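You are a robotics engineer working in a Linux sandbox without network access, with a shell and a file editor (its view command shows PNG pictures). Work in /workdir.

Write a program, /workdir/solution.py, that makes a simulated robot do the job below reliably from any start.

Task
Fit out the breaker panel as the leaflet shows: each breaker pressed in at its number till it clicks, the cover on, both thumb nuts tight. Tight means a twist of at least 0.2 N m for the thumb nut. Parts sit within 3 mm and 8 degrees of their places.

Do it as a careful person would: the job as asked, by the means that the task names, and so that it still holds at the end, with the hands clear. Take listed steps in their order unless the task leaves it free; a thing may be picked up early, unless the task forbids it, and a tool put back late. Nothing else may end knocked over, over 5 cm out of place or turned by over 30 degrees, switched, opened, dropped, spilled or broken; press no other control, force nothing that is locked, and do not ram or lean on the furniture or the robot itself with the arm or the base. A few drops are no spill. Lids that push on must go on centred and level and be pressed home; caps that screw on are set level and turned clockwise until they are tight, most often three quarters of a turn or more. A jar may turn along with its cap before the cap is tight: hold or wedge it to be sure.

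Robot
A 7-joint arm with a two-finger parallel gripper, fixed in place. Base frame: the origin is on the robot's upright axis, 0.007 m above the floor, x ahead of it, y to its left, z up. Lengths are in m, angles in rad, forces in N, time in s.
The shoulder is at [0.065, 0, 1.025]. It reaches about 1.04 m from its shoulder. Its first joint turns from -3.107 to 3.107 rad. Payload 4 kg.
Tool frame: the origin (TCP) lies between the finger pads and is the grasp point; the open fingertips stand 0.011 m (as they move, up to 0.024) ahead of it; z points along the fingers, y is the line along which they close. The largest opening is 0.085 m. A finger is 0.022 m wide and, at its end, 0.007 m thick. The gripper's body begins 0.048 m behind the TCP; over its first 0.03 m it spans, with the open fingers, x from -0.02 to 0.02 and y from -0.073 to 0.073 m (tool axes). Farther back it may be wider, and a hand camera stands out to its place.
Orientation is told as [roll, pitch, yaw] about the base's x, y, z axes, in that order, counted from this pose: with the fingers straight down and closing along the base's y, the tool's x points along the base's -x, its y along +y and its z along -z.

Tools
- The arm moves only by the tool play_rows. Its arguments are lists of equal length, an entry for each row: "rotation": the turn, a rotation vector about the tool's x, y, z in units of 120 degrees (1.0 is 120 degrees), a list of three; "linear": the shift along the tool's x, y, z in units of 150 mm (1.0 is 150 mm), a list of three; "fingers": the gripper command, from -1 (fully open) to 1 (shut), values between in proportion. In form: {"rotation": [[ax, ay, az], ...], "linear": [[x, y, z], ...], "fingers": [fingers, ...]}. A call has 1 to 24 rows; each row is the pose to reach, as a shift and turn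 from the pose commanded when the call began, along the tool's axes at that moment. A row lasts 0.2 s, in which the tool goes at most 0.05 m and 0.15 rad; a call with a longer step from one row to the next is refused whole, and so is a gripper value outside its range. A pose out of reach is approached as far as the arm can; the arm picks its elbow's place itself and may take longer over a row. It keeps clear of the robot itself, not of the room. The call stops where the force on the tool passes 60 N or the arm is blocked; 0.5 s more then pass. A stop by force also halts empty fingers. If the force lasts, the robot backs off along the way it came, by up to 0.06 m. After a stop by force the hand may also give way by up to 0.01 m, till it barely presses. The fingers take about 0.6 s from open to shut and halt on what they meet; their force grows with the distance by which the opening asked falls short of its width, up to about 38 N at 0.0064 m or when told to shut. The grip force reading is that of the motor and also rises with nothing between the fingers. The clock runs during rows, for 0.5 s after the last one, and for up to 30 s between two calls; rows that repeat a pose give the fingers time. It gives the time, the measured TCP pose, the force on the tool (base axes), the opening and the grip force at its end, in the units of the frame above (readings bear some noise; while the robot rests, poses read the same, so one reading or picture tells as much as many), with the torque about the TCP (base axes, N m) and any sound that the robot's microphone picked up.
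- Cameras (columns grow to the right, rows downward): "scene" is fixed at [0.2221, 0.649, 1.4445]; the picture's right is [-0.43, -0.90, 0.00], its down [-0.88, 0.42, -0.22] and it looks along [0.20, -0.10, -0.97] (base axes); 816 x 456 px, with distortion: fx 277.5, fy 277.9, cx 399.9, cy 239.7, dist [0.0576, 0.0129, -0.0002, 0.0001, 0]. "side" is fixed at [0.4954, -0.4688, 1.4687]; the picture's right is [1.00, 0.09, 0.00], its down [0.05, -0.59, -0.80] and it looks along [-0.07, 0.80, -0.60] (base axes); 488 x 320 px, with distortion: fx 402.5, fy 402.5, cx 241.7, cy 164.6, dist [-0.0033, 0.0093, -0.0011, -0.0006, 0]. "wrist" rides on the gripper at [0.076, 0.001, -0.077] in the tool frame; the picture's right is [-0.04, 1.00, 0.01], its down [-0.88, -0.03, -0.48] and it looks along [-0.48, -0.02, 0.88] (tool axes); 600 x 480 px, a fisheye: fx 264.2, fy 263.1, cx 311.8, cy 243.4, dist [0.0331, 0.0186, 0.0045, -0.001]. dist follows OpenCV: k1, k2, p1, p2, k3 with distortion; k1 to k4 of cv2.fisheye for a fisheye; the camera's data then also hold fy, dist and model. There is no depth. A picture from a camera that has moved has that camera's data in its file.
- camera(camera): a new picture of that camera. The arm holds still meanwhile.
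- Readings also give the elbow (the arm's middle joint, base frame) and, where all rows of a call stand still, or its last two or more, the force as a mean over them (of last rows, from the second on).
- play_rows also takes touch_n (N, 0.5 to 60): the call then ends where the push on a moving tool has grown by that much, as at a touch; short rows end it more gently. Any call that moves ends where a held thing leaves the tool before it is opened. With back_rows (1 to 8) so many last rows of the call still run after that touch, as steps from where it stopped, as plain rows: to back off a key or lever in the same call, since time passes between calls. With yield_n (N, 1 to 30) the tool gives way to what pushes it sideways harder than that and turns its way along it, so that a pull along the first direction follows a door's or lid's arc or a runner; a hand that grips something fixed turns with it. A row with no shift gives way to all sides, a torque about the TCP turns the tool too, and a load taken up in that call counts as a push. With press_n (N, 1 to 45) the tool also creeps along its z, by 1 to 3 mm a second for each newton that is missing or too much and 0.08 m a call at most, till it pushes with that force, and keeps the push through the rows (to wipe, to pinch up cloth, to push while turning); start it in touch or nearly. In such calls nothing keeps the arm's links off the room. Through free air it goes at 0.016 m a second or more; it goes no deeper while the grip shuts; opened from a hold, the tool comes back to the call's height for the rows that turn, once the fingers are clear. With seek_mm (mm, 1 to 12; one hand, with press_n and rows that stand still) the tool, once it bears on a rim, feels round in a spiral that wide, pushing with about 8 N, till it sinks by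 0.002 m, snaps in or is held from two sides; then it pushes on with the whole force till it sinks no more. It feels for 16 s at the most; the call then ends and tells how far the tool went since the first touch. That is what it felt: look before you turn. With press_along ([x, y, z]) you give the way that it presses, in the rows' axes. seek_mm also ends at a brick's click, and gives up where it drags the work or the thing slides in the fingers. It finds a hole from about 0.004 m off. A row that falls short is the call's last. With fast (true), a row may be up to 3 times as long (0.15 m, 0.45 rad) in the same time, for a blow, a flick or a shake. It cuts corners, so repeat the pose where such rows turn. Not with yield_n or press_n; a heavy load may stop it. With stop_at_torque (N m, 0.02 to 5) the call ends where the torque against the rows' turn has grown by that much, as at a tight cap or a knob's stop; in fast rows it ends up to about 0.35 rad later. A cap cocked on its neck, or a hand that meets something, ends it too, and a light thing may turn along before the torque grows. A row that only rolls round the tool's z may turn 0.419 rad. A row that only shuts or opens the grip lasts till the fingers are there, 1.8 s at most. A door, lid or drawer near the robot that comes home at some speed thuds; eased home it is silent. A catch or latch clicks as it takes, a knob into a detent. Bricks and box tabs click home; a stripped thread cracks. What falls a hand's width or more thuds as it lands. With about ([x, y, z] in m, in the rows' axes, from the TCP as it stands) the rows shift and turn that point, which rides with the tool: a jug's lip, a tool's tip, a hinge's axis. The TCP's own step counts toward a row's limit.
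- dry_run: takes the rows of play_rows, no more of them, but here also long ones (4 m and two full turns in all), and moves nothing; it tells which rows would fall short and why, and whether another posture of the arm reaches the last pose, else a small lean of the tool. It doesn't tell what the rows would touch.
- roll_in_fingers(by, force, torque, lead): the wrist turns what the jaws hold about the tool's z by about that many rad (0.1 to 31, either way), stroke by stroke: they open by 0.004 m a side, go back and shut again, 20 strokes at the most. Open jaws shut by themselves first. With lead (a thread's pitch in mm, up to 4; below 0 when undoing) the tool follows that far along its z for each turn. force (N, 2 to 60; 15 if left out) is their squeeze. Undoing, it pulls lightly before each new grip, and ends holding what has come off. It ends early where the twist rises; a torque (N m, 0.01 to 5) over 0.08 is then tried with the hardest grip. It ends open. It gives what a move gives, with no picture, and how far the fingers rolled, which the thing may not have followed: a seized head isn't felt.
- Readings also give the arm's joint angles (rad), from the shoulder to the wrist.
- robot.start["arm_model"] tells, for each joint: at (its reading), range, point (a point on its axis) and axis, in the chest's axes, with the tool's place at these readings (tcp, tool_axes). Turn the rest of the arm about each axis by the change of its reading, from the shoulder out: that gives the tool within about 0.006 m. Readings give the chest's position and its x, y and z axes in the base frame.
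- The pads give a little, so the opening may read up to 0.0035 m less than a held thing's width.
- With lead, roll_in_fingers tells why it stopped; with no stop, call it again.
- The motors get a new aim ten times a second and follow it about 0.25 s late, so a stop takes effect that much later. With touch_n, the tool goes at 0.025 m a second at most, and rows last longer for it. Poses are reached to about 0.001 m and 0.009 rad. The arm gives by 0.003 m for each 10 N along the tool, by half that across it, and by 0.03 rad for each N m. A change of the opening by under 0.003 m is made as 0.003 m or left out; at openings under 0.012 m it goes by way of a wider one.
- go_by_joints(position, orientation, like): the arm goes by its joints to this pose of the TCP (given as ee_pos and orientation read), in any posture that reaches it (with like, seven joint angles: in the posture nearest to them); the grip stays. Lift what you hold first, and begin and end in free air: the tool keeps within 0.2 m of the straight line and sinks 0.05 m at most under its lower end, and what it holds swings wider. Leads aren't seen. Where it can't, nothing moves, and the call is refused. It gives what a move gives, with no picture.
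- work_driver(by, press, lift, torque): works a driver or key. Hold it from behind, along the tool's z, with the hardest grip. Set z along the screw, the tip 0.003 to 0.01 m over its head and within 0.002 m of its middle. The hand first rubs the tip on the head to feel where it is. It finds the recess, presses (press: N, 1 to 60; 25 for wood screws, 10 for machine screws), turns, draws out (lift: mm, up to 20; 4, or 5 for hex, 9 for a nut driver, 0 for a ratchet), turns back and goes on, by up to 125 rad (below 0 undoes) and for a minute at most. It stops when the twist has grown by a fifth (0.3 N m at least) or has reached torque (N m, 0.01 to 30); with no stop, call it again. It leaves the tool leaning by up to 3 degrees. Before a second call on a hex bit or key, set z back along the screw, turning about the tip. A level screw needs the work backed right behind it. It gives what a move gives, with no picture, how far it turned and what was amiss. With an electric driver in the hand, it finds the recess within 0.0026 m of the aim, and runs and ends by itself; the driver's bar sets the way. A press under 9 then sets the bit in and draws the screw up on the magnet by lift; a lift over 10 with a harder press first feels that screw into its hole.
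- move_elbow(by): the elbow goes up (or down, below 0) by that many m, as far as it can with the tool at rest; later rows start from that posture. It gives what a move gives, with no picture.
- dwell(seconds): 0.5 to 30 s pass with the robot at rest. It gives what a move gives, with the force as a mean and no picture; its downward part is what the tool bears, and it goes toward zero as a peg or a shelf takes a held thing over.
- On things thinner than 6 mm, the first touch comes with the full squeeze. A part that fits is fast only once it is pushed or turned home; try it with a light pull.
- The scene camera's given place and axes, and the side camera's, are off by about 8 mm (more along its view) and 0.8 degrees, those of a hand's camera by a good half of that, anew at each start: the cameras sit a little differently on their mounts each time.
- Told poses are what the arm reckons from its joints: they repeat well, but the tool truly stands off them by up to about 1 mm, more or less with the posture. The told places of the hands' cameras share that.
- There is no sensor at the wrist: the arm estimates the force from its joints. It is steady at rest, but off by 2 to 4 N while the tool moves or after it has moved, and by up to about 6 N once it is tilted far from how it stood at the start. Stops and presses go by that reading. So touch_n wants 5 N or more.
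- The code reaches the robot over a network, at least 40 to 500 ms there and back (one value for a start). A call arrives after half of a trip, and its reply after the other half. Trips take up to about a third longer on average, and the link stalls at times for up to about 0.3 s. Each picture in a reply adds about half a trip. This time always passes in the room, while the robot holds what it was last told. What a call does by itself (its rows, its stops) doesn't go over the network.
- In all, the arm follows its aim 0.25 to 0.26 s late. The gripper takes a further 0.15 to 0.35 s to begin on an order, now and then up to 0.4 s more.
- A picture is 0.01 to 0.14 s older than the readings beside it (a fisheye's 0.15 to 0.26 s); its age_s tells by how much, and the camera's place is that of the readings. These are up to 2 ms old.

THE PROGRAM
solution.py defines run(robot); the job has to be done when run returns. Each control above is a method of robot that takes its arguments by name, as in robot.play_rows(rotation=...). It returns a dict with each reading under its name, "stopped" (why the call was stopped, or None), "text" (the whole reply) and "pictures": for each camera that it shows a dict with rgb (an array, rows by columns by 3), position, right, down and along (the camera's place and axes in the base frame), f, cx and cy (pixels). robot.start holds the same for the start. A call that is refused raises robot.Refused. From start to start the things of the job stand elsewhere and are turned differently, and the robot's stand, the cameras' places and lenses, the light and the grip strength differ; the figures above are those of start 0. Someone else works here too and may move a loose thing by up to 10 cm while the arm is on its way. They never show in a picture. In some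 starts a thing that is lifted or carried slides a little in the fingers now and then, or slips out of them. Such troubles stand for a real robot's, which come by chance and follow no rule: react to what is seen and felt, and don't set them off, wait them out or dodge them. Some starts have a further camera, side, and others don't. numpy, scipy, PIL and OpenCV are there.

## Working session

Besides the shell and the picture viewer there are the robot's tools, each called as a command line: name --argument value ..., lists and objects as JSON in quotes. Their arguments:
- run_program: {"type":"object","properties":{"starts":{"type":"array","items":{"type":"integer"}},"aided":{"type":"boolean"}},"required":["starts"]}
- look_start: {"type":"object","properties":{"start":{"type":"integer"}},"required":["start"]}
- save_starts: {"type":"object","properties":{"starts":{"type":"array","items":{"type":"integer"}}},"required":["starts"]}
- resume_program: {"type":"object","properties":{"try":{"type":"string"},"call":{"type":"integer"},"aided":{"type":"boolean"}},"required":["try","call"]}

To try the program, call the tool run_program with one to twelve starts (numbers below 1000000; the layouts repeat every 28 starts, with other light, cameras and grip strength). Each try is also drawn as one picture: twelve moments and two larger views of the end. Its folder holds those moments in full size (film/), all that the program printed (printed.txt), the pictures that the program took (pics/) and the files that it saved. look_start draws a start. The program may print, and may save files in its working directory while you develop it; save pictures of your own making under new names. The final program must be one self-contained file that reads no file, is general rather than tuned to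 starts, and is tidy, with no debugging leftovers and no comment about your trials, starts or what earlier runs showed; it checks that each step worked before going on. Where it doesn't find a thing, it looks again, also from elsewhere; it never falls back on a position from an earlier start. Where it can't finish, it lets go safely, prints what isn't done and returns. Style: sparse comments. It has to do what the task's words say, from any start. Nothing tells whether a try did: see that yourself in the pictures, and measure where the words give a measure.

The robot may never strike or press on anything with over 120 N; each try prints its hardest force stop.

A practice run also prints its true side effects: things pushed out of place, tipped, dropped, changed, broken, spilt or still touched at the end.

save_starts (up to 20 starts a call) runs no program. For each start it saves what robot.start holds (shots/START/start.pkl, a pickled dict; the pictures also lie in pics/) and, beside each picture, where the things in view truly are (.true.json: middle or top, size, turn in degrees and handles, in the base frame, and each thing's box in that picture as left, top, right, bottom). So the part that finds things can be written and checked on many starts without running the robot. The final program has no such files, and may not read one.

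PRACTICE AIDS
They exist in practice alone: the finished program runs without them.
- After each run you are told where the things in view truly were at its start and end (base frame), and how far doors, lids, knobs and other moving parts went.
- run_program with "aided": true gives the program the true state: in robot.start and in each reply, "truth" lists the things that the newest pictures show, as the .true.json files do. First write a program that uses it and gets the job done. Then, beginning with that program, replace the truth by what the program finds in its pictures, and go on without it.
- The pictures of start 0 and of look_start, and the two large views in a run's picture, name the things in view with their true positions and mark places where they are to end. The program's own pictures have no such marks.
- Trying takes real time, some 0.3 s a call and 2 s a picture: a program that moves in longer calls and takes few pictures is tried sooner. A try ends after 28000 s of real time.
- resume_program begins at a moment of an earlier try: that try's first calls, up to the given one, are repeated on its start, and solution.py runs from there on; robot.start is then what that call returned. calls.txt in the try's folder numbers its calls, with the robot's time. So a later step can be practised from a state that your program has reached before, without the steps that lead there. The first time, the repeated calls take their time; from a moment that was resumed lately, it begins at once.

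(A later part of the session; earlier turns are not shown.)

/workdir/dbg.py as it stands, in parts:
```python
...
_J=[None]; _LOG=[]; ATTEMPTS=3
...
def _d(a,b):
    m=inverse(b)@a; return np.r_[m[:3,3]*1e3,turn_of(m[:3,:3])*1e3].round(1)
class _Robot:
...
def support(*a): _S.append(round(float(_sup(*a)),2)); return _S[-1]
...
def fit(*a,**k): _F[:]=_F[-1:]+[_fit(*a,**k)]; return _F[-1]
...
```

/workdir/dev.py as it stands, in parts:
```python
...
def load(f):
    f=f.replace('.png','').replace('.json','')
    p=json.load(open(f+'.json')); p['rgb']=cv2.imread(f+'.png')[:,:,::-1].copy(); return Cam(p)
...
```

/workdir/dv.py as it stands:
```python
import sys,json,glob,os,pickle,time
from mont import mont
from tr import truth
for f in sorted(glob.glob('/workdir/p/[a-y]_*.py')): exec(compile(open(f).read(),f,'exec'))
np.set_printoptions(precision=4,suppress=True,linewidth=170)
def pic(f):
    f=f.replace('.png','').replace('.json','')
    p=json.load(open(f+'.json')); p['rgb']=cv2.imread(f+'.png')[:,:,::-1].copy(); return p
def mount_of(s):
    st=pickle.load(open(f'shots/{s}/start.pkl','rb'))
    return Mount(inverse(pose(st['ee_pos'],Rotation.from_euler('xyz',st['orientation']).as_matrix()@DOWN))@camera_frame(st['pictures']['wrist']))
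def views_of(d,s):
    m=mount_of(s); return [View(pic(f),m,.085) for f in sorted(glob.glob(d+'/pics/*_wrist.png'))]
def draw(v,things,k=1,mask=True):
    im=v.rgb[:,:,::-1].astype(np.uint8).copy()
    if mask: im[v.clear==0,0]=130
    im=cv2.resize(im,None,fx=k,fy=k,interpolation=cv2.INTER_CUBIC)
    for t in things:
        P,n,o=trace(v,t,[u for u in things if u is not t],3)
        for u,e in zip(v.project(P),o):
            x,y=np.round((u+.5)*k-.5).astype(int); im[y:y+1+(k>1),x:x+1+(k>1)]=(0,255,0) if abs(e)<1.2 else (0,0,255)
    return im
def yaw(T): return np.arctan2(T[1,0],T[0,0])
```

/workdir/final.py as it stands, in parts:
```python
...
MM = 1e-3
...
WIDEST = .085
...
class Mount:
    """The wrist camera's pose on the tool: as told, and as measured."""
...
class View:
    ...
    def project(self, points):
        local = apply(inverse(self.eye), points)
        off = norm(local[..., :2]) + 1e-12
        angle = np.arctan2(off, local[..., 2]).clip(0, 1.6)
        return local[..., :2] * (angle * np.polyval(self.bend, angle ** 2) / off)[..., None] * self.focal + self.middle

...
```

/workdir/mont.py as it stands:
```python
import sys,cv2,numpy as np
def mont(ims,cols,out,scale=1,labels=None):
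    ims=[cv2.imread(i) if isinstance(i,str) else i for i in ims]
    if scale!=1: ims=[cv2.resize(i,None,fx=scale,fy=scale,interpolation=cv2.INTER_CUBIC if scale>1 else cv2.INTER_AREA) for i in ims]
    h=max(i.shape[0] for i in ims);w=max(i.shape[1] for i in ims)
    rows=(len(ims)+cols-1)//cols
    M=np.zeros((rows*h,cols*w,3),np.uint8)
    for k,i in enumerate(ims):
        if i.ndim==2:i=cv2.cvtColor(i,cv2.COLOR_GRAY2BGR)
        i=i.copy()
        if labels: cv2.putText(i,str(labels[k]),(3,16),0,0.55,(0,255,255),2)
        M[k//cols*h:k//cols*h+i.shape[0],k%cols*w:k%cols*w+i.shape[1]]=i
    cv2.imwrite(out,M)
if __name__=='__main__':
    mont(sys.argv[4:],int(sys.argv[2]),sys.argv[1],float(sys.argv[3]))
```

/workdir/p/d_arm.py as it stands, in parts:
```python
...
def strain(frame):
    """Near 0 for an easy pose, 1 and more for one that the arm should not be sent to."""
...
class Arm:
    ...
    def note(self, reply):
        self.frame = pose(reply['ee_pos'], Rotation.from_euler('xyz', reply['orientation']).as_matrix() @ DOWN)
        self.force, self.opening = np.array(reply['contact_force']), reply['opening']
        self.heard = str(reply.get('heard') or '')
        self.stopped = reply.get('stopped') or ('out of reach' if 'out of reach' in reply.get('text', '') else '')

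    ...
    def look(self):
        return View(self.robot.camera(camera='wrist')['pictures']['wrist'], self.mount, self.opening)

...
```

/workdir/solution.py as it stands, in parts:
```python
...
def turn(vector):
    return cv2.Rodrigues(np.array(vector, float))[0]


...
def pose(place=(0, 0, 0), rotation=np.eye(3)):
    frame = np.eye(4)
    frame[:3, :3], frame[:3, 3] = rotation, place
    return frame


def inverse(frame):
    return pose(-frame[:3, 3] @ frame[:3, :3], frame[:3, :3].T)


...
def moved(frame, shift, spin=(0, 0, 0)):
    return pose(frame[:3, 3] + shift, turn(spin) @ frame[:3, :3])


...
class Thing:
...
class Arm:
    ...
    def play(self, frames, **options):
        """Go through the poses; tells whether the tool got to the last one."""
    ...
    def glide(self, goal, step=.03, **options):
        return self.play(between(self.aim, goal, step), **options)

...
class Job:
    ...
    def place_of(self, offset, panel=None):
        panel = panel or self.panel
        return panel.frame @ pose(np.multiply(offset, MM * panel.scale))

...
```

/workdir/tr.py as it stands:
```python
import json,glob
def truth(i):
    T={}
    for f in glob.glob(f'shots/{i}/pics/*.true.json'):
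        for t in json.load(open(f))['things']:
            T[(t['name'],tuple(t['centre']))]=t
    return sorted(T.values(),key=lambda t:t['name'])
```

View /workdir/v/a.png

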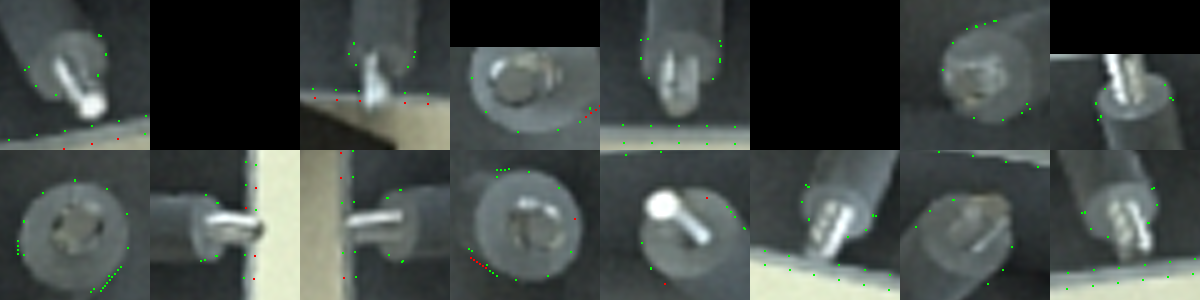

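View /workdir/v/b.png

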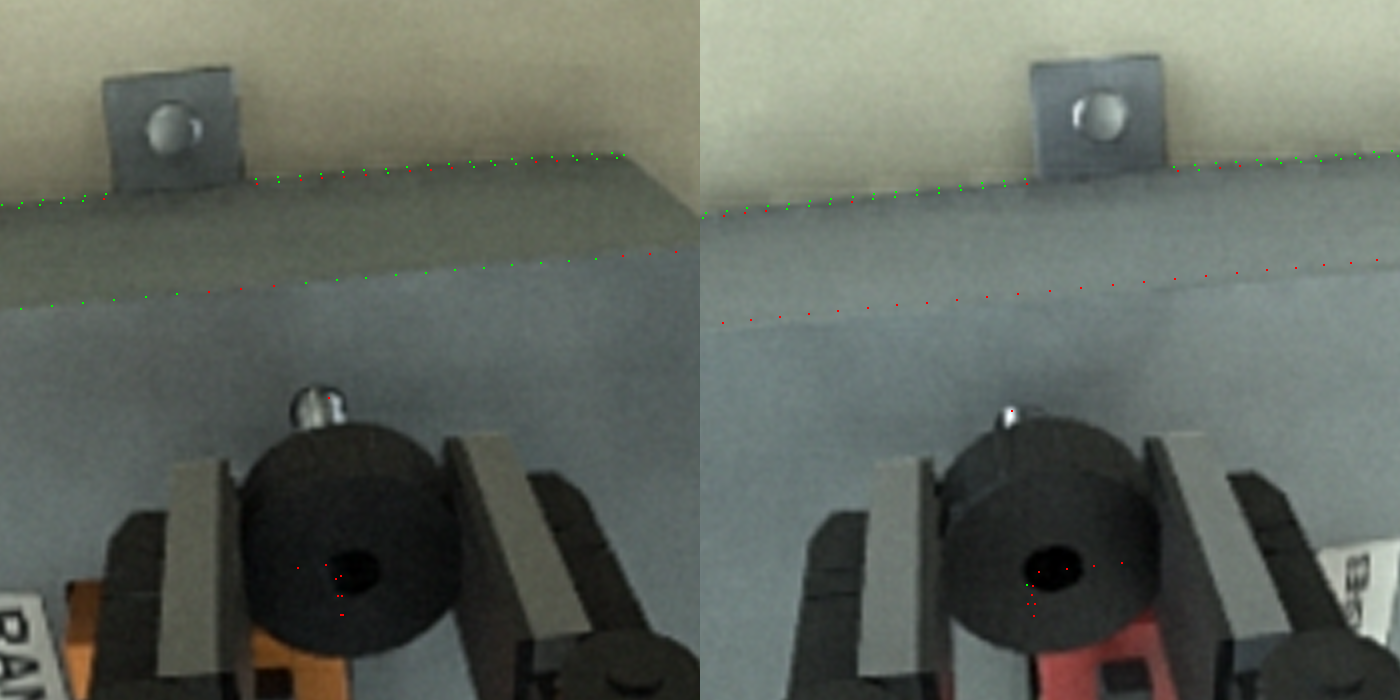

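```bash
cd /workdir && cat > x1.py <<'E'
import pickle
def run(robot):
    job=_J[0]=Job(_Robot(robot)); arm=job.arm
    told,fr,pf,sc=pickle.load(open('/workdir/v/c15.pkl','rb')) if 0 else _C
    arm.mount.frame=arm.mount.told@inverse(told)@fr
    job.panel=Thing('panel',pf,sc)
    place=job.place_of((116,20,58))
    def tr():
        r=robot.camera(camera='wrist'); print('   ',[(t['name'],t['centre']) for t in r.get('truth',[]) if 'nut' in t['name'] or 'stud' in t['name']])
    def st(s): print(s,((arm.frame-place)[:3,3]*1e3).round(1),arm.force,arm.robot.last['ft_torque'],arm.opening,arm.heard,arm.stopped)
    arm.jaws=0
    print(place[:3,3].round(4)); tr()
    print([(t['name'],t['centre']) for t in robot.camera(camera='scene').get('truth',[])])
    for k in range(12):
        arm.glide(moved(arm.aim,-Z*.001)); st('down')
        if arm.force[2]>7: break
    tr()
    c=arm.aim[:3,3]+arm.aim[:3,0]*(.0019)
    base=arm.aim
    arm.glide(moved(arm.aim,Z*.008),.003); st('pull')
    arm.glide(base,.003); st('back')
    for k in range(3):
        arm.play([arm.aim@pose(rotation=turn(Z*.8))]); st('turn')
        base=arm.aim
        arm.glide(moved(arm.aim,Z*.008),.003); st('pull')
        arm.glide(base,.003); st('back')
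    tr()
E
cat > mkx.py <<'E'
import sys,pickle,numpy as np
np.set_printoptions(precision=9,floatmode='maxprec')
c=pickle.load(open(sys.argv[2],'rb')) if len(sys.argv)>2 else None
import glob
src=''.join(open(f).read() for f in sorted(glob.glob('p/*.py')))
open('solution.py','w').write(src+open('dbg.py').read()+'\nimport pickle\n_C=pickle.loads(%r)\n'%pickle.dumps(c)+open(sys.argv[1]).read())
E
python mkx.py x1.py v/c15.pkl
```

```text
(no output)
```

resume_program --try "010_start15" --call 402 --aided true

```text
start 15: the program ran to its end; ended at 838 s after 22 calls; force stops 0; side effects: panel nut2 is still touched; picture: runs/011_start15/film.png
truly, at the start (base frame, m): panel cover middle [0.744, 0.267, 0.746], turned -100.0 degrees; forty amp breaker middle [0.216, 0.606, 0.76], turned -80.0 degrees; twenty amp breaker middle [0.155, 0.362, 0.748], turned 18.0 degrees; fifteen amp breaker middle [0.094, 0.463, 0.748], turned 150.0 degrees; thirty amp breaker middle [0.094, 0.716, 0.76], turned 47.0 degrees; twenty amp breaker middle [0.0, 0.55, 0.748], turned 18.0 degrees; thumb nut middle [0.331, 0.26, 0.744], turned 98.0 degrees; thumb nut middle [0.51, 0.078, 0.744], turned -74.0 degrees
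truly, at the end (base frame, m): panel cover middle [0.348, 0.399, 0.798], turned -41.0 degrees; forty amp breaker middle [0.304, 0.437, 0.779], turned -41.0 degrees; twenty amp breaker middle [0.331, 0.413, 0.779], turned -41.0 degrees; fifteen amp breaker middle [0.349, 0.398, 0.779], turned -41.0 degrees; thirty amp breaker middle [0.376, 0.374, 0.779], turned -41.0 degrees; twenty amp breaker middle [0.403, 0.351, 0.779], turned -41.0 degrees; thumb nut middle [0.31, 0.654, 0.744], turned 48.0 degrees; thumb nut middle [0.444, 0.339, 0.806], turned 110.0 degrees; leaflet middle [0.494, 0.646, 0.873], turned -54.0 degrees
[0.443 0.34  0.79 ]
    [('thumb nut', [0.31, 0.654, 0.744]), ('thumb nut', [0.446, 0.338, 0.812])]
[('panel cover', [0.348, 0.399, 0.798]), ('forty amp breaker', [0.304, 0.437, 0.779]), ('twenty amp breaker', [0.331, 0.413, 0.779]), ('fifteen amp breaker', [0.349, 0.398, 0.779]), ('thirty amp breaker', [0.376, 0.374, 0.779]), ('twenty amp breaker', [0.403, 0.351, 0.779]), ('thumb nut', [0.31, 0.654, 0.744]), ('thumb nut', [0.446, 0.338, 0.812]), ('leaflet', [0.494, 0.646, 0.873])]
down [ 1.  -1.2 40.9] [-0.8  0.4  0.2] [0.01, -0.06, 0.1] 0.0248  
down [ 1.4 -1.3 39.6] [-1.9  1.1  1. ] [-0.1, -0.27, 0.09] 0.0248  
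down [ 1.4 -1.5 38.9] [-0.7  0.6  1. ] [-0.04, -0.14, 0.08] 0.0248  
down [ 1.6 -1.3 38.9] [-0.7  1.1  3.1] [-0.11, -0.14, 0.1] 0.0248  
down [ 1.6 -1.3 38.9] [-1.2  0.6  5.8] [-0.12, -0.12, 0.11] 0.0248  
down [ 1.7 -1.3 38.9] [-1.6  0.3  7.7] [-0.14, -0.08, 0.11] 0.0248  
    [('thumb nut', [0.31, 0.654, 0.744]), ('thumb nut', [0.446, 0.339, 0.809])]
pull [ 1.1 -1.5 43.7] [-1.   0.8  0.5] [-0.12, -0.14, -0.06] 0.0248  
back [ 1.8 -1.1 38.7] [-1.6 -0.9  6.5] [0.0, 0.01, 0.0] 0.0248  
turn [ 2.2 -0.7 38.8] [-1.6  1.7  5.6] [-0.15, -0.13, -0.05] 0.0248  
pull [ 2.1 -1.4 44.5] [-0.8  0.7 -0.3] [-0.15, -0.09, -0.08] 0.0248  
back [ 1.8 -1.  38.8] [-2.6  0.4  5.8] [-0.25, -0.18, 0.05] 0.0248  
turn [ 2.  -0.6 38.7] [-0.8 -1.1  4.9] [0.14, 0.03, -0.04] 0.0248  
pull [ 1.8 -1.1 44.2] [-1.1  0.9  1.6] [-0.2, -0.2, 0.0] 0.0248  
back [ 2.  -0.9 38.8] [-1.9  0.5  5.8] [-0.25, -0.24, 0.12] 0.0248  
turn [ 1.6 -0.7 36.8] [-2.   2.2  1.8] [-0.12, -0.09, 0.13] 0.0248  
pull [ 1.7 -1.5 43.7] [-2.   0.4 -0.9] [-0.09, -0.33, 0.1] 0.0248  
back [ 1.5 -0.9 35.6] [-1.3  2.2  0.2] [0.03, -0.24, 0.14] 0.0248  
    [('thumb nut', [0.31, 0.654, 0.744]), ('thumb nut', [0.444, 0.339, 0.806])]
```

```bash
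cd /workdir && cat > x1.py <<'E'
def run(robot):
    job=_J[0]=Job(_Robot(robot)); arm=job.arm
    told,fr,pf,sc=_C
    arm.mount.frame=arm.mount.told@inverse(told)@fr
    job.panel=Thing('panel',pf,sc)
    place=job.place_of((116,20,58))
    def tr():
        r=robot.camera(camera='wrist'); print('   ',[(t['name'],t['centre']) for t in r.get('truth',[]) if 'nut' in t['name'] or 'stud' in t['name']][-1:])
    def st(s): print(s,((arm.frame-place)[:3,3]*1e3).round(1),arm.force,arm.robot.last['ft_torque'],arm.opening,arm.heard,arm.stopped)
    arm.jaws=0
    arm.play([arm.aim]*3,press_n=10,seek_mm=5); st('seek'); print(arm.robot.last['text']); print(list(arm.robot.last)); arm.aim=arm.frame
    tr()
    arm.play([arm.aim]*3); st('stay')
    for k in range(4):
        base=arm.aim
        arm.glide(moved(arm.aim,Z*.004),.003); st('pull')
        arm.glide(moved(arm.aim,Z*.004),.003); st('pull')
        arm.glide(base,.003); st('back')
        arm.play([arm.aim@pose(rotation=turn(Z*.6))],press_n=8); st('turn'); arm.aim=arm.frame
    tr()
    for _ in range(4):
        r=arm.robot.roll_in_fingers(by=31, force=30, torque=.35, lead=1.); arm.note(r); st('roll'); print(r['fingers rolled'],r['strokes'],r['clock'],r['joint angles']); tr()
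        if arm.stopped: break
    print(r['text'])
E
python mkx.py x1.py v/c15.pkl
cat > t7.py <<'E'
from dv import *
d='runs/010_start15'
told,fr,pf,sc=pickle.load(open('v/c15.pkl','rb'))
m=Mount(told); m.frame=fr
nut=Thing('nut',pose([.51,.078,pf[2,3]]),sc)
ims=[]
for n,o in ((434,.085),(439,.025)):
    v=View(pic(f'{d}/pics/{n}_wrist'),m,o)
    t=fit([v],nut,slack=(.002, .002, .0003, 0, 0, .03),reaches=(9,5,3,3)); print(t.frame[:3,3],v.tool[:3,3],support([v],t))
    u=(v.project(t.centre)*6).astype(int)
    ims.append(draw(v,[t],6)[u[1]-250:u[1]+250,u[0]-250:u[0]+250])
mont(ims,2,'v/b.png')
E
python t7.py
```

```text
[0.509  0.078  0.7356] [0.5097 0.0782 0.8388] 0.8171142485854124
[0.5073 0.0776 0.7356] [0.5092 0.0779 0.764 ] 0.6981164412381781
```

resume_program --try "010_start15" --call 402 --aided true

```text
start 15: the program ran to its end; ended at 867 s after 23 calls; force stops 0; side effects: panel nut2 is still touched; picture: runs/012_start15/film.png
truly, at the start (base frame, m): panel cover middle [0.744, 0.267, 0.746], turned -100.0 degrees; forty amp breaker middle [0.216, 0.606, 0.76], turned -80.0 degrees; twenty amp breaker middle [0.155, 0.362, 0.748], turned 18.0 degrees; fifteen amp breaker middle [0.094, 0.463, 0.748], turned 150.0 degrees; thirty amp breaker middle [0.094, 0.716, 0.76], turned 47.0 degrees; twenty amp breaker middle [0.0, 0.55, 0.748], turned 18.0 degrees; thumb nut middle [0.331, 0.26, 0.744], turned 98.0 degrees; thumb nut middle [0.51, 0.078, 0.744], turned -74.0 degrees
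truly, at the end (base frame, m): panel cover middle [0.348, 0.398, 0.798], turned -41.0 degrees; forty amp breaker middle [0.304, 0.437, 0.779], turned -41.0 degrees; twenty amp breaker middle [0.331, 0.413, 0.779], turned -41.0 degrees; fifteen amp breaker middle [0.349, 0.398, 0.779], turned -41.0 degrees; thirty amp breaker middle [0.376, 0.374, 0.779], turned -41.0 degrees; twenty amp breaker middle [0.403, 0.351, 0.78], turned -41.0 degrees; thumb nut middle [0.31, 0.654, 0.744], turned 48.0 degrees; thumb nut middle [0.444, 0.34, 0.803], turned 108.0 degrees; leaflet middle [0.494, 0.646, 0.873], turned -54.0 degrees
st touch: [-0.0017, 0.001, -0.0051]
chest position: [0.0001, 0.0002, 1.0248]
chest axes: [[1.0, 0.0, 0.0], [0.0, 1.0, 0.0], [0.0, 0.0, 1.0]]
stopped in row 3: it sank and bears again, or is held from two sides; the commanded pose is now the measured one
['stopped', 'text', 'clock', 'ee_pos', 'orientation', 'contact_force', 'mean force', 'ft_torque', 'opening', 'gripper_force', 'joint angles', 'elbow', "joints allow a turn about the tool's z of", 'the tool went since the first touch', 'chest position', 'chest axes', 'stopped in row 3', 'truth', 'pictures']
    [('thumb nut', [0.444, 0.34, 0.804])]
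stay [ 0.1  0.  33.7] [-1.   1.   1.2] [-0.17, -0.18, 0.09] 0.0248  
pull [ 0.5  0.2 38.6] [-0.3  0.8  0.4] [-0.14, 0.0, 0.09] 0.0248  
pull [ 0.1 -0.2 41.5] [-1.4  0.7  0.2] [-0.07, -0.15, 0.03] 0.0248  
back [ 0.1 -0.3 33.6] [-0.5 -0.3  1. ] [0.08, -0.02, 0.15] 0.0248  
turn [ 0.5 -0.1 33.4] [-3.2 -1.3  8.4] [-0.07, -0.02, 0.13] 0.0248  
pull [ 0.5 -0.1 33.5] [-1.4  0.3  1.5] [-0.03, -0.06, 0.13] 0.0248  
pull [ 0.5 -0.1 33.5] [ 0.4  1.7 -7.8] [0.04, -0.13, 0.13] 0.0248  
back [ 0.5 -0.1 33.5] [-3.9 -2.   6.2] [-0.09, 0.01, 0.14] 0.0248  
turn [ 0.9  0.1 33.4] [-4.3 -2.4  8. ] [-0.17, 0.08, 0.06] 0.0248  
pull [ 0.9  0.1 33.4] [-2.8 -1.3  3.6] [-0.09, -0.06, 0.03] 0.0248  
pull [ 0.9  0.2 33.4] [-0.2  1.2 -4.6] [-0.17, -0.16, 0.03] 0.0248  
back [ 0.8  0.2 33.4] [-3.8 -1.3  8.5] [-0.25, -0.01, 0.03] 0.0248  
turn [ 1.2 -0.1 33.3] [-1.7 -2.2  7.9] [0.08, 0.22, 0.04] 0.0248  
pull [ 1.2 -0.1 33.3] [ 0.  -1.2  3.2] [0.12, 0.17, 0.03] 0.0248  
pull [ 1.2  0.  33.3] [ 2.3  0.2 -3.8] [0.17, 0.09, 0.04] 0.0248  
back [ 1.2  0.  33.3] [-0.9 -2.3  9. ] [0.02, 0.19, 0.03] 0.0248  
turn [ 1.3 -0.4 33.1] [-1.8 -2.6  7.3] [0.48, -0.14, 0.16] 0.0248  
    [('thumb nut', [0.444, 0.34, 0.803])]
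roll [ 1.8 -0.3 37.2] [-1.3  0.6  0.2] [-0.07, -0.22, 0.04] 0.0243 pop it has come off its thread and is still held
0.0 1 866.4 [0.967, 0.749, 0.417, 1.56, -0.358, 0.929, -0.394]
    [('thumb nut', [0.444, 0.34, 0.803])]
clock: 866.4
ee_pos: [0.4449, 0.34, 0.8273]
orientation: [0.007, -0.017, -3.11]
contact_force: [-1.3, 0.6, 0.2]
ft_torque: [-0.07, -0.22, 0.04]
opening: 0.0243
gripper_force: 78.8
joint angles: [0.967, 0.749, 0.417, 1.56, -0.358, 0.929, -0.394]
elbow: [0.228, 0.234, 1.331]
chest position: [0.0001, 0.0002, 1.0248]
chest axes: [[1.0, 0.0, 0.0], [0.0, 1.0, 0.0], [0.0, 0.0, 1.0]]
heard: pop
fingers rolled: 0.0
strokes: 1
stopped: it has come off its thread and is still held
```

View /workdir/v/b.png

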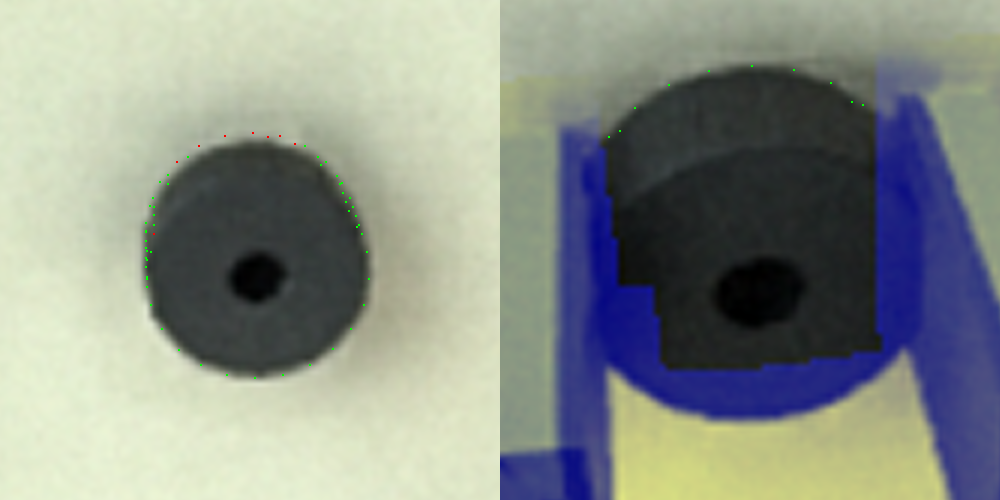

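```bash
cd /workdir && cat > x1.py <<'E'
def run(robot):
    job=_J[0]=Job(_Robot(robot)); arm=job.arm
    told,fr,pf,sc=_C
    arm.mount.frame=arm.mount.told@inverse(told)@fr
    job.panel=Thing('panel',pf,sc)
    place=job.place_of((116,20,58))
    def tr():
        r=robot.camera(camera='wrist'); print('   ',[(t['centre'],t.get('turn',t.get('turned'))) for t in r.get('truth',[]) if 'nut' in t['name'] or 'stud' in t['name']][-1:])
    def st(s): print(s,_d(arm.frame,mid),arm.force,arm.robot.last['ft_torque'][2],arm.opening,arm.robot.last['gripper_force'],arm.heard,arm.stopped[:30],arm.robot.last['clock'])
    arm.jaws=0
    mid=pose(place[:3,3],place[:3,:3]@np.diag([1,-1,-1]))
    def rows(angles,ops,dz=0,**o):
        r=arm.robot.play_rows(rotation=[[0,0,a/np.radians(120)] for a in angles],linear=[[0,0,dz/.15]]*len(angles),fingers=[1-2*w/WIDEST for w in ops],**o); arm.note(r)
        arm.aim=arm.frame if arm.stopped else arm.aim@pose(Z*dz,turn(Z*angles[-1]))
    arm.play([arm.aim@pose(rotation=turn(-Z*.65))]); st('pre')
    arm.play([arm.aim]*3,press_n=10,seek_mm=5); st('seek'); print(arm.robot.last['the tool went since the first touch'])
    arm.play([moved(arm.aim,-Z*.003)]); st('push')
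    rows([.33,.65,.98,1.3],[0]*4); st('turn')
    arm.play([moved(arm.aim,Z*.006)]); st('pull')
    arm.play([moved(arm.aim,-Z*.003)]); st('back')
    w=arm.opening
    rows([0,-.33,-.65,-.98,-1.3,-1.3],[w+.007]*6); st('ret')
    for k in range(30):
        rows([0],[w-.001]); 
        if k%6==0: st('shut')
        rows([.22,.43,.65,.87,1.08,1.3],[w-.001]*6,.0002,stop_at_torque=.25); s=arm.stopped
        if k%6==0 or s or k>17: st(f'turn{k}')
        if s: break
        rows([0,-.33,-.65,-.98,-1.3,-1.3],[w+.007]*6)
        if k%6==0: st('ret'); tr()
    rows([0],[w+.007]); st('open'); tr()
    rows([0],[0]); st('shut')
    for k in range(12):
        rows([.03],[0]); st('tw')
    rows([0],[w+.007]); st('open'); tr()
E
python mkx.py x1.py v/c15.pkl
```

```text
(no output)
```

resume_program --try "010_start15" --call 402 --aided true

```text
start 15: the program ran to its end; ended at 1029 s after 110 calls; force stops 0; side effects: the hand isn't clear of panel nut2; picture: runs/013_start15/film.png
truly, at the start (base frame, m): panel cover middle [0.744, 0.267, 0.746], turned -100.0 degrees; forty amp breaker middle [0.216, 0.606, 0.76], turned -80.0 degrees; twenty amp breaker middle [0.155, 0.362, 0.748], turned 18.0 degrees; fifteen amp breaker middle [0.094, 0.463, 0.748], turned 150.0 degrees; thirty amp breaker middle [0.094, 0.716, 0.76], turned 47.0 degrees; twenty amp breaker middle [0.0, 0.55, 0.748], turned 18.0 degrees; thumb nut middle [0.331, 0.26, 0.744], turned 98.0 degrees; thumb nut middle [0.51, 0.078, 0.744], turned -74.0 degrees
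truly, at the end (base frame, m): panel cover middle [0.348, 0.399, 0.798], turned -41.0 degrees; forty amp breaker middle [0.304, 0.437, 0.779], turned -41.0 degrees; twenty amp breaker middle [0.331, 0.413, 0.779], turned -41.0 degrees; fifteen amp breaker middle [0.349, 0.398, 0.779], turned -41.0 degrees; thirty amp breaker middle [0.376, 0.374, 0.779], turned -41.0 degrees; twenty amp breaker middle [0.403, 0.351, 0.779], turned -41.0 degrees; thumb nut middle [0.31, 0.654, 0.744], turned 48.0 degrees; thumb nut middle [0.444, 0.34, 0.798], turned 10.0 degrees; leaflet middle [0.494, 0.646, 0.873], turned -54.0 degrees
.04 0.0251 12.8   950.0
turn18 [  0.1  -0.5 -29.7  -5.8  17.4 650. ] [-0.3  0.1 -0.2] 0.03 0.0251 11.7   952.1
ret [   0.1    0.1  -29.7  -14.8   10.3 -649.9] [-1.6  0.6  1.2] 0.02 0.0316 0.1   955.0
    [([0.444, 0.34, 0.8], None)]
turn19 [  0.1  -0.7 -29.6  -7.1  14.8 646. ] [-0.7  2.   0.4] 0.08 0.0248 19.8   959.6
turn20 [ -0.1  -0.6 -29.2  -6.2  18.3 653. ] [1.7 2.4 0.2] 0.04 0.0251 21.1   966.6
turn21 [  0.2  -0.4 -28.9  -4.6  16.7 652. ] [ 0.7  2.5 -0.5] 0.09 0.0251 19.8   973.4
turn22 [  0.   -0.8 -29.   -4.5  13.5 648. ] [ 1.6  3.6 -0.2] 0.02 0.0251 20.3   980.0
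turn23 [  0.1  -0.7 -28.3  -5.2  15.4 653. ] [0.5 2.9 0.2] 0.15 0.0251 20.2   986.8
shut [   0.4    0.2  -28.4  -10.5   13.3 -655.9] [-0.9 -0.5  0.7] 0.09 0.0251 20.4   991.5
turn24 [  0.3  -0.6 -27.9  -7.8  16.7 649. ] [-0.3  0.5  1.9] -0.09 0.0251 20.5   993.6
ret [   0.1    0.1  -28.2  -11.9    9.4 -653. ] [-1.7  0.4  1.6] 0.01 0.0313 0.0   996.4
    [([0.444, 0.34, 0.798], None)]
turn25 [  0.2  -0.4 -28.3  -4.5  13.5 648. ] [ 1.5  2.  -0.1] 0.13 0.0251 20.5   1000.8
turn26 [ -0.2  -0.5 -27.8  -7.5   8.6 103. ] [-2.2  0.2  0.5] -0.02 0.0243 18.5  stopped in row 4: the torque g 1007.2
open [ -0.2  -0.5 -27.9  -7.5   8.6 103. ] [-1.9 -0.1 -0.1] 0.02 0.0308 0.0   1008.8
    [([0.444, 0.34, 0.798], None)]
shut [ -0.2  -0.3 -27.9  -3.5   8.8 104. ] [-0.4  0.7  0.2] -0.15 0.0243 78.5   1011.0
tw [ -0.2  -0.3 -27.7  -2.6   9.9 123. ] [ 0.2 -0.7  2.5] 0.3 0.0243 78.5   1012.2
tw [ -0.3  -0.4 -27.6  -0.9  12.  157. ] [-0.2  0.6  3.2] 0.23 0.0243 78.6   1013.3
tw [ -0.2  -0.5 -27.5  -1.1  12.  185. ] [-0.3  1.8  1.9] 0.1 0.0243 79.1   1014.5
tw [ -0.2  -0.5 -27.3  -1.1  10.  215. ] [-0.7  0.3  2.5] 0.25 0.0243 79.0   1015.6
tw [ -0.2  -0.5 -27.3  -3.2   9.7 241. ] [-3.9 -0.3  1.1] 0.34 0.0243 78.3   1016.8
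tw [ -0.2  -0.6 -27.3  -4.2  15.6 276. ] [-0.7  2.7  0.9] 0.05 0.0243 78.8   1017.9
tw [ -0.2  -0.6 -27.3  -2.8  11.8 302. ] [ 0.  -0.4  1.7] 0.31 0.0243 79.3   1019.1
tw [ -0.3  -0.4 -27.1   0.3  10.2 335. ] [-1.5  0.7  0.5] 0.35 0.0243 79.0   1020.2
tw [ -0.2  -0.5 -27.2  -2.2  11.9 362. ] [0.  1.9 0.9] 0.3 0.0243 78.4   1021.4
tw [ -0.2  -0.5 -27.2  -1.8   8.9 395. ] [ 0.9  0.1 -0.1] 0.43 0.0248 78.6   1022.5
tw [ -0.3  -0.6 -27.2  -2.6  11.8 428. ] [-0.1 -0.2 -0.3] 0.27 0.0248 79.0   1024.4
tw [ -0.2  -0.6 -27.2  -2.2   9.8 449. ] [-0.4 -0.1 -0.2] 0.47 0.0248 78.4   1025.6
open [ -0.1  -0.7 -27.2  -4.3   9.4 464. ] [-1.   0.7  1. ] 0.1 0.0313 0.0   1027.9
    [([0.444, 0.34, 0.798], None)]
```

```bash
cd /workdir && head -12 runs/013_start15/printed.txt; tail -3 runs/013_start15/calls.txt; cat > x1.py <<'E'
def run(robot):
    job=_J[0]=Job(_Robot(robot)); arm=job.arm
    told,fr,pf,sc=_C
    job.panel=Thing('panel',pf,sc)
    place=job.place_of((116,20,58))
    def tr():
        r=robot.camera(camera='wrist'); print('   ',[{k:v for k,v in t.items() if k=='centre' or 'turn' in k or 'yaw' in k} for t in r.get('truth',[]) if 'nut' in t['name'] or 'stud' in t['name']][-1:])
    def st(s): print(s,_d(arm.frame,mid)[[2,5]],arm.robot.last['ft_torque'][2],arm.heard,arm.stopped[:30])
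    mid=pose(place[:3,3],place[:3,:3]@np.diag([1,-1,-1]))
    def rows(angles,ops,dz=0,**o):
        r=arm.robot.play_rows(rotation=[[0,0,a/np.radians(120)] for a in angles],linear=[[0,0,dz/.15]]*len(angles),fingers=[1-2*w/WIDEST for w in ops],**o); arm.note(r)
    w=.025
    for j in range(3):
        rows([0],[w+.007]); st('open'); rows([0],[w+.007]); st('open');  tr()
        rows([0,-.3,-.6,-.9,-1.2,-1.2],[w+.007]*6); st('ret')
        rows([0],[0]); st('shut')
        for k in range(8):
            rows([.15],[0]); st('tw')
        rows([0],[0]); st('stay'); rows([0],[0]); st('stay'); tr()
    rows([0],[w+.007]); st('open'); tr()
E
python mkx.py x1.py v/c15.pkl
```

```text
pre [   2.1   -0.1  -42.     1.9   -0.7 -651. ] [-1.6 -0.6 -0.3] -0.05 0.0248 78.6   811.5
seek [  -0.     0.3  -33.5  -13.1   12.  -653.9] [-1.5  1.6  0.4] 0.1 0.0248 78.8  stopped in row 3: it sank and  817.5
[-0.002, 0.0006, -0.0051]
push [  -0.     0.3  -33.5  -13.1   12.  -653.9] [-3.   0.5  5.7] 0.08 0.0248 78.7   818.6
turn [  0.1  -0.7 -33.5 -11.6   5.8 644. ] [1.5 1.1 5.2] 0.1 0.0248 78.8   820.4
pull [  0.   -0.8 -33.4 -15.4   7.7 642. ] [ 3.8  3.3 -5.6] 0.1 0.0248 78.5   821.6
back [ -0.1  -0.9 -33.4 -16.1   9.6 644.1] [ 2.6  2.7 -0.1] 0.13 0.0243 78.3   822.7
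ret [   0.6   -0.4  -34.1  -15.4   14.9 -650.9] [ 0.1  1.  -0.1] 0.01 0.0313 0.0   825.4
shut [   0.5   -0.2  -34.   -13.8   13.3 -657.9] [-0.3  0.3 -0.2] 0.09 0.0251 21.0   827.1
turn0 [  0.6  -0.4 -33.6  -9.4  15.1 649. ] [-1.3  0.2  1.6] -0.11 0.0251 21.0   829.2
ret [   0.3   -0.   -33.1  -17.    10.1 -653.9] [-1.1  0.7  1.5] 0.05 0.0316 0.0   831.9
    [([0.444, 0.34, 0.803], None)]
510 1025.6 s play_rows
511 1027.9 s play_rows
512 1028.3 s camera
```

resume_program --try "013_start15" --call 510 --aided true

```text
start 15: the program ran to its end; ended at 1090 s after 51 calls; force stops 0; side effects: the hand isn't clear of panel nut2; picture: runs/014_start15/film.png
truly, at the start (base frame, m): panel cover middle [0.744, 0.267, 0.746], turned -100.0 degrees; forty amp breaker middle [0.216, 0.606, 0.76], turned -80.0 degrees; twenty amp breaker middle [0.155, 0.362, 0.748], turned 18.0 degrees; fifteen amp breaker middle [0.094, 0.463, 0.748], turned 150.0 degrees; thirty amp breaker middle [0.094, 0.716, 0.76], turned 47.0 degrees; twenty amp breaker middle [0.0, 0.55, 0.748], turned 18.0 degrees; thumb nut middle [0.331, 0.26, 0.744], turned 98.0 degrees; thumb nut middle [0.51, 0.078, 0.744], turned -74.0 degrees
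truly, at the end (base frame, m): panel cover middle [0.348, 0.399, 0.798], turned -41.0 degrees; forty amp breaker middle [0.304, 0.437, 0.779], turned -41.0 degrees; twenty amp breaker middle [0.331, 0.413, 0.779], turned -41.0 degrees; fifteen amp breaker middle [0.349, 0.398, 0.779], turned -41.0 degrees; thirty amp breaker middle [0.376, 0.374, 0.779], turned -41.0 degrees; twenty amp breaker middle [0.403, 0.351, 0.779], turned -41.0 degrees; thumb nut middle [0.31, 0.654, 0.744], turned 48.0 degrees; thumb nut middle [0.444, 0.34, 0.798], turned -88.0 degrees; leaflet middle [0.494, 0.646, 0.873], turned -54.0 degrees
open [-27.7 468. ] 0.11  
open [-27.7 466. ] 0.12  
    [{'centre': [0.444, 0.34, 0.798], 'yaw': 9.0}]
ret [ -27.9 -742.2] 0.13  
shut [ -28.2 -738.2] -0.06  
tw [ -28.1 -602. ] 0.4  
tw [ -28.1 -457. ] 0.67  
tw [ -28.1 -307. ] 0.66  
tw [ -28. -158.] 0.74  
tw [-27.9 -10. ] 0.76  
tw [-27.8 141. ] 0.67  
tw [-27.8 285. ] 1.02  
tw [-27.7 435. ] 0.82  
stay [-27.7 449. ] 0.62  
stay [-27.6 452. ] 0.39  
    [{'centre': [0.444, 0.34, 0.798], 'yaw': -49.0}]
open [-27.6 463. ] -0.08  
open [-27.6 463. ] -0.07  
    [{'centre': [0.444, 0.34, 0.798], 'yaw': -49.0}]
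ret [ -27.9 -741.2] -0.08  
shut [ -28.3 -738.2] 0.08  
tw [ -28.3 -621. ] 0.89  
tw [ -28.3 -475. ] 1.01  
tw [ -28.2 -324. ] 1.15  
tw [ -28.2 -176. ] 1.26  
tw [-28.1 -28. ] 1.05  
tw [-27.8 129. ] 1.0  
tw [-27.7 289. ] 0.74  
tw [-27.7 437. ] 1.06  
stay [-27.7 451. ] 0.69  
stay [-27.7 456. ] 0.09  
    [{'centre': [0.444, 0.34, 0.798], 'yaw': -81.0}]
open [-27.6 459. ] 0.07  
open [-27.6 459. ] 0.08  
    [{'centre': [0.444, 0.34, 0.798], 'yaw': -81.0}]
ret [ -27.6 -740.2] -0.02  
shut [ -28.  -736.2] -0.13  
tw [ -28.3 -618. ] 0.85  
tw [ -28.2 -483. ] 1.36  
tw [ -28.1 -327.9] 1.09  
tw [ -28. -166.] 0.89  
tw [-27.9  -5. ] 0.59  
tw [-27.9 119. ] 1.12  
tw [-27.8 281. ] 0.99  
tw [-27.7 438. ] 0.8  
stay [-27.7 458. ] -0.06  
stay [-27.7 465. ] 0.06  
    [{'centre': [0.444, 0.34, 0.798], 'yaw': -88.0}]
open [-27.6 459. ] 0.08  
    [{'centre': [0.444, 0.34, 0.798], 'yaw': -88.0}]
```

```bash
cd /workdir && cat runs/014_start15/printed.txt | tr '\n' '|'
```

```text
open [-27.7 468. ] 0.11  |open [-27.7 466. ] 0.12  |    [{'centre': [0.444, 0.34, 0.798], 'yaw': 9.0}]|ret [ -27.9 -742.2] 0.13  |shut [ -28.2 -738.2] -0.06  |tw [ -28.1 -602. ] 0.4  |tw [ -28.1 -457. ] 0.67  |tw [ -28.1 -307. ] 0.66  |tw [ -28. -158.] 0.74  |tw [-27.9 -10. ] 0.76  |tw [-27.8 141. ] 0.67  |tw [-27.8 285. ] 1.02  |tw [-27.7 435. ] 0.82  |stay [-27.7 449. ] 0.62  |stay [-27.6 452. ] 0.39  |    [{'centre': [0.444, 0.34, 0.798], 'yaw': -49.0}]|open [-27.6 463. ] -0.08  |open [-27.6 463. ] -0.07  |    [{'centre': [0.444, 0.34, 0.798], 'yaw': -49.0}]|ret [ -27.9 -741.2] -0.08  |shut [ -28.3 -738.2] 0.08  |tw [ -28.3 -621. ] 0.89  |tw [ -28.3 -475. ] 1.01  |tw [ -28.2 -324. ] 1.15  |tw [ -28.2 -176. ] 1.26  |tw [-28.1 -28. ] 1.05  |tw [-27.8 129. ] 1.0  |tw [-27.7 289. ] 0.74  |tw [-27.7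 437. ] 1.06  |stay [-27.7 451. ] 0.69  |stay [-27.7 456. ] 0.09  |    [{'centre': [0.444, 0.34, 0.798], 'yaw': -81.0}]|open [-27.6 459. ] 0.07  |open [-27.6 459. ] 0.08  |    [{'centre': [0.444, 0.34, 0.798], 'yaw': -81.0}]|ret [ -27.6 -740.2] -0.02  |shut [ -28.  -736.2] -0.13  |tw [ -28.3 -618. ] 0.85  |tw [ -28.2 -483. ] 1.36  |tw [ -28.1 -327.9] 1.09  |tw [ -28. -166.] 0.89  |tw [-27.9  -5. ] 0.59  |tw [-27.9 119. ] 1.12  |tw [-27.8 281. ] 0.99  |tw [-27.7 438. ] 0.8  |stay [-27.7 458. ] -0.06  |stay [-27.7 465. ] 0.06  |    [{'centre': [0.444, 0.34, 0.798], 'yaw': -88.0}]|open [-27.6 459. ] 0.08  |    [{'centre': [0.444, 0.34, 0.798], 'yaw': -88.0}]|
```

```bash
cd /workdir && cat > x1.py <<'E'
def run(robot):
    job=_J[0]=Job(_Robot(robot)); arm=job.arm
    told,fr,pf,sc=_C
    job.panel=Thing('panel',pf,sc)
    place=job.place_of((116,20,58))
    arm.jaws=.032
    arm.glide(moved(arm.aim,Z*.06))
    arm.jaws=WIDEST
    R=place[:3,:3]
    for lean,out,h in ((0,0,.05),(0,.04,.06),(.4,.07,.04),(.65,.075,.02)):
        g=pose(place[:3,3]+R@[out,0,h],R@turn(Y*lean)@np.diag([1,-1,-1]))
        print(strain(g),arm.glide(g,touch_n=10),arm.stopped); arm.play([arm.aim]); arm.look()
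E
python mkx.py x1.py v/c15.pkl
```

```text
(no output)
```

resume_program --try "013_start15" --call 511

```text
start 15: the program ran to its end; ended at 1047 s after 14 calls; force stops 0; side effects: none; picture: runs/015_start15/film.png
truly, at the start (base frame, m): panel cover middle [0.744, 0.267, 0.746], turned -100.0 degrees; forty amp breaker middle [0.216, 0.606, 0.76], turned -80.0 degrees; twenty amp breaker middle [0.155, 0.362, 0.748], turned 18.0 degrees; fifteen amp breaker middle [0.094, 0.463, 0.748], turned 150.0 degrees; thirty amp breaker middle [0.094, 0.716, 0.76], turned 47.0 degrees; twenty amp breaker middle [0.0, 0.55, 0.748], turned 18.0 degrees; thumb nut middle [0.331, 0.26, 0.744], turned 98.0 degrees; thumb nut middle [0.51, 0.078, 0.744], turned -74.0 degrees
truly, at the end (base frame, m): panel cover middle [0.348, 0.399, 0.798], turned -41.0 degrees; forty amp breaker middle [0.304, 0.437, 0.779], turned -41.0 degrees; twenty amp breaker middle [0.331, 0.413, 0.779], turned -41.0 degrees; fifteen amp breaker middle [0.349, 0.398, 0.779], turned -41.0 degrees; thirty amp breaker middle [0.376, 0.374, 0.779], turned -41.0 degrees; twenty amp breaker middle [0.403, 0.351, 0.779], turned -41.0 degrees; thumb nut middle [0.31, 0.654, 0.744], turned 48.0 degrees; thumb nut middle [0.444, 0.34, 0.798], turned 10.0 degrees; leaflet middle [0.494, 0.646, 0.873], turned -54.0 degrees
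0 True 
0 True 
0 True 
0 True
```

```bash
cd /workdir && ls runs/015_start15/pics; grep -h -o '"name": "thumb nut"[^}]*' shots/15/pics/*.true.json | head -2; python - <<'E'
from tr import truth
print([t for t in truth(15) if 'nut' in t['name']][0])
print(sorted({tuple(t['size']) for s in range(40) for t in truth(s) if 'nut' in t['name']}))
E
cat > t7.py <<'E'
from dv import *
d='runs/015_start15'
told,fr,pf,sc=pickle.load(open('v/c15.pkl','rb'))
m=Mount(told); m.frame=fr
nut=Thing('nut',pf@pose(np.array([116,20,58])*MM*sc),sc)
ims=[]
for f in sorted(glob.glob(d+'/pics/*wrist.png'))[-4:]:
    v=View(pic(f),m,.085); t=nut
    u=(v.project(t.centre)*6).astype(int)
    v.rgb=255*(v.rgb/255)**.6
    ims.append(np.pad(draw(v,[t],6,False),((250,250),(250,250),(0,0)))[u[1]+50:u[1]+450,u[0]+50:u[0]+450])
mont(ims,4,'v/b.png')
E
python t7.py
```

```text
564_wrist.json
564_wrist.png
568_wrist.json
568_wrist.png
571_wrist.json
571_wrist.png
574_wrist.json
574_wrist.png
577_wrist.json
577_wrist.png
"name": "thumb nut", "centre": [0.331, 0.26, 0.744], "size": [0.025, 0.025, 0.015], "yaw": 98.0, "tilt": 0, "foot_top_z": [0.736, 0.751], "box": [489, 250, 498, 258]
"name": "thumb nut", "centre": [0.51, 0.078, 0.744], "size": [0.025, 0.025, 0.015], "yaw": -74.0, "tilt": 0, "foot_top_z": [0.736, 0.751], "box": [509, 198, 517, 205]
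{'name': 'thumb nut', 'centre': [0.331, 0.26, 0.744], 'size': [0.025, 0.025, 0.015], 'yaw': 98.0, 'tilt': 0, 'foot_top_z': [0.736, 0.751], 'box': [489, 250, 498, 258]}
[(0.025, 0.025, 0.015), (0.026, 0.026, 0.015), (0.026, 0.026, 0.016), (0.027, 0.027, 0.016), (0.028, 0.028, 0.016), (0.028, 0.028, 0.017), (0.029, 0.029, 0.017)]
```

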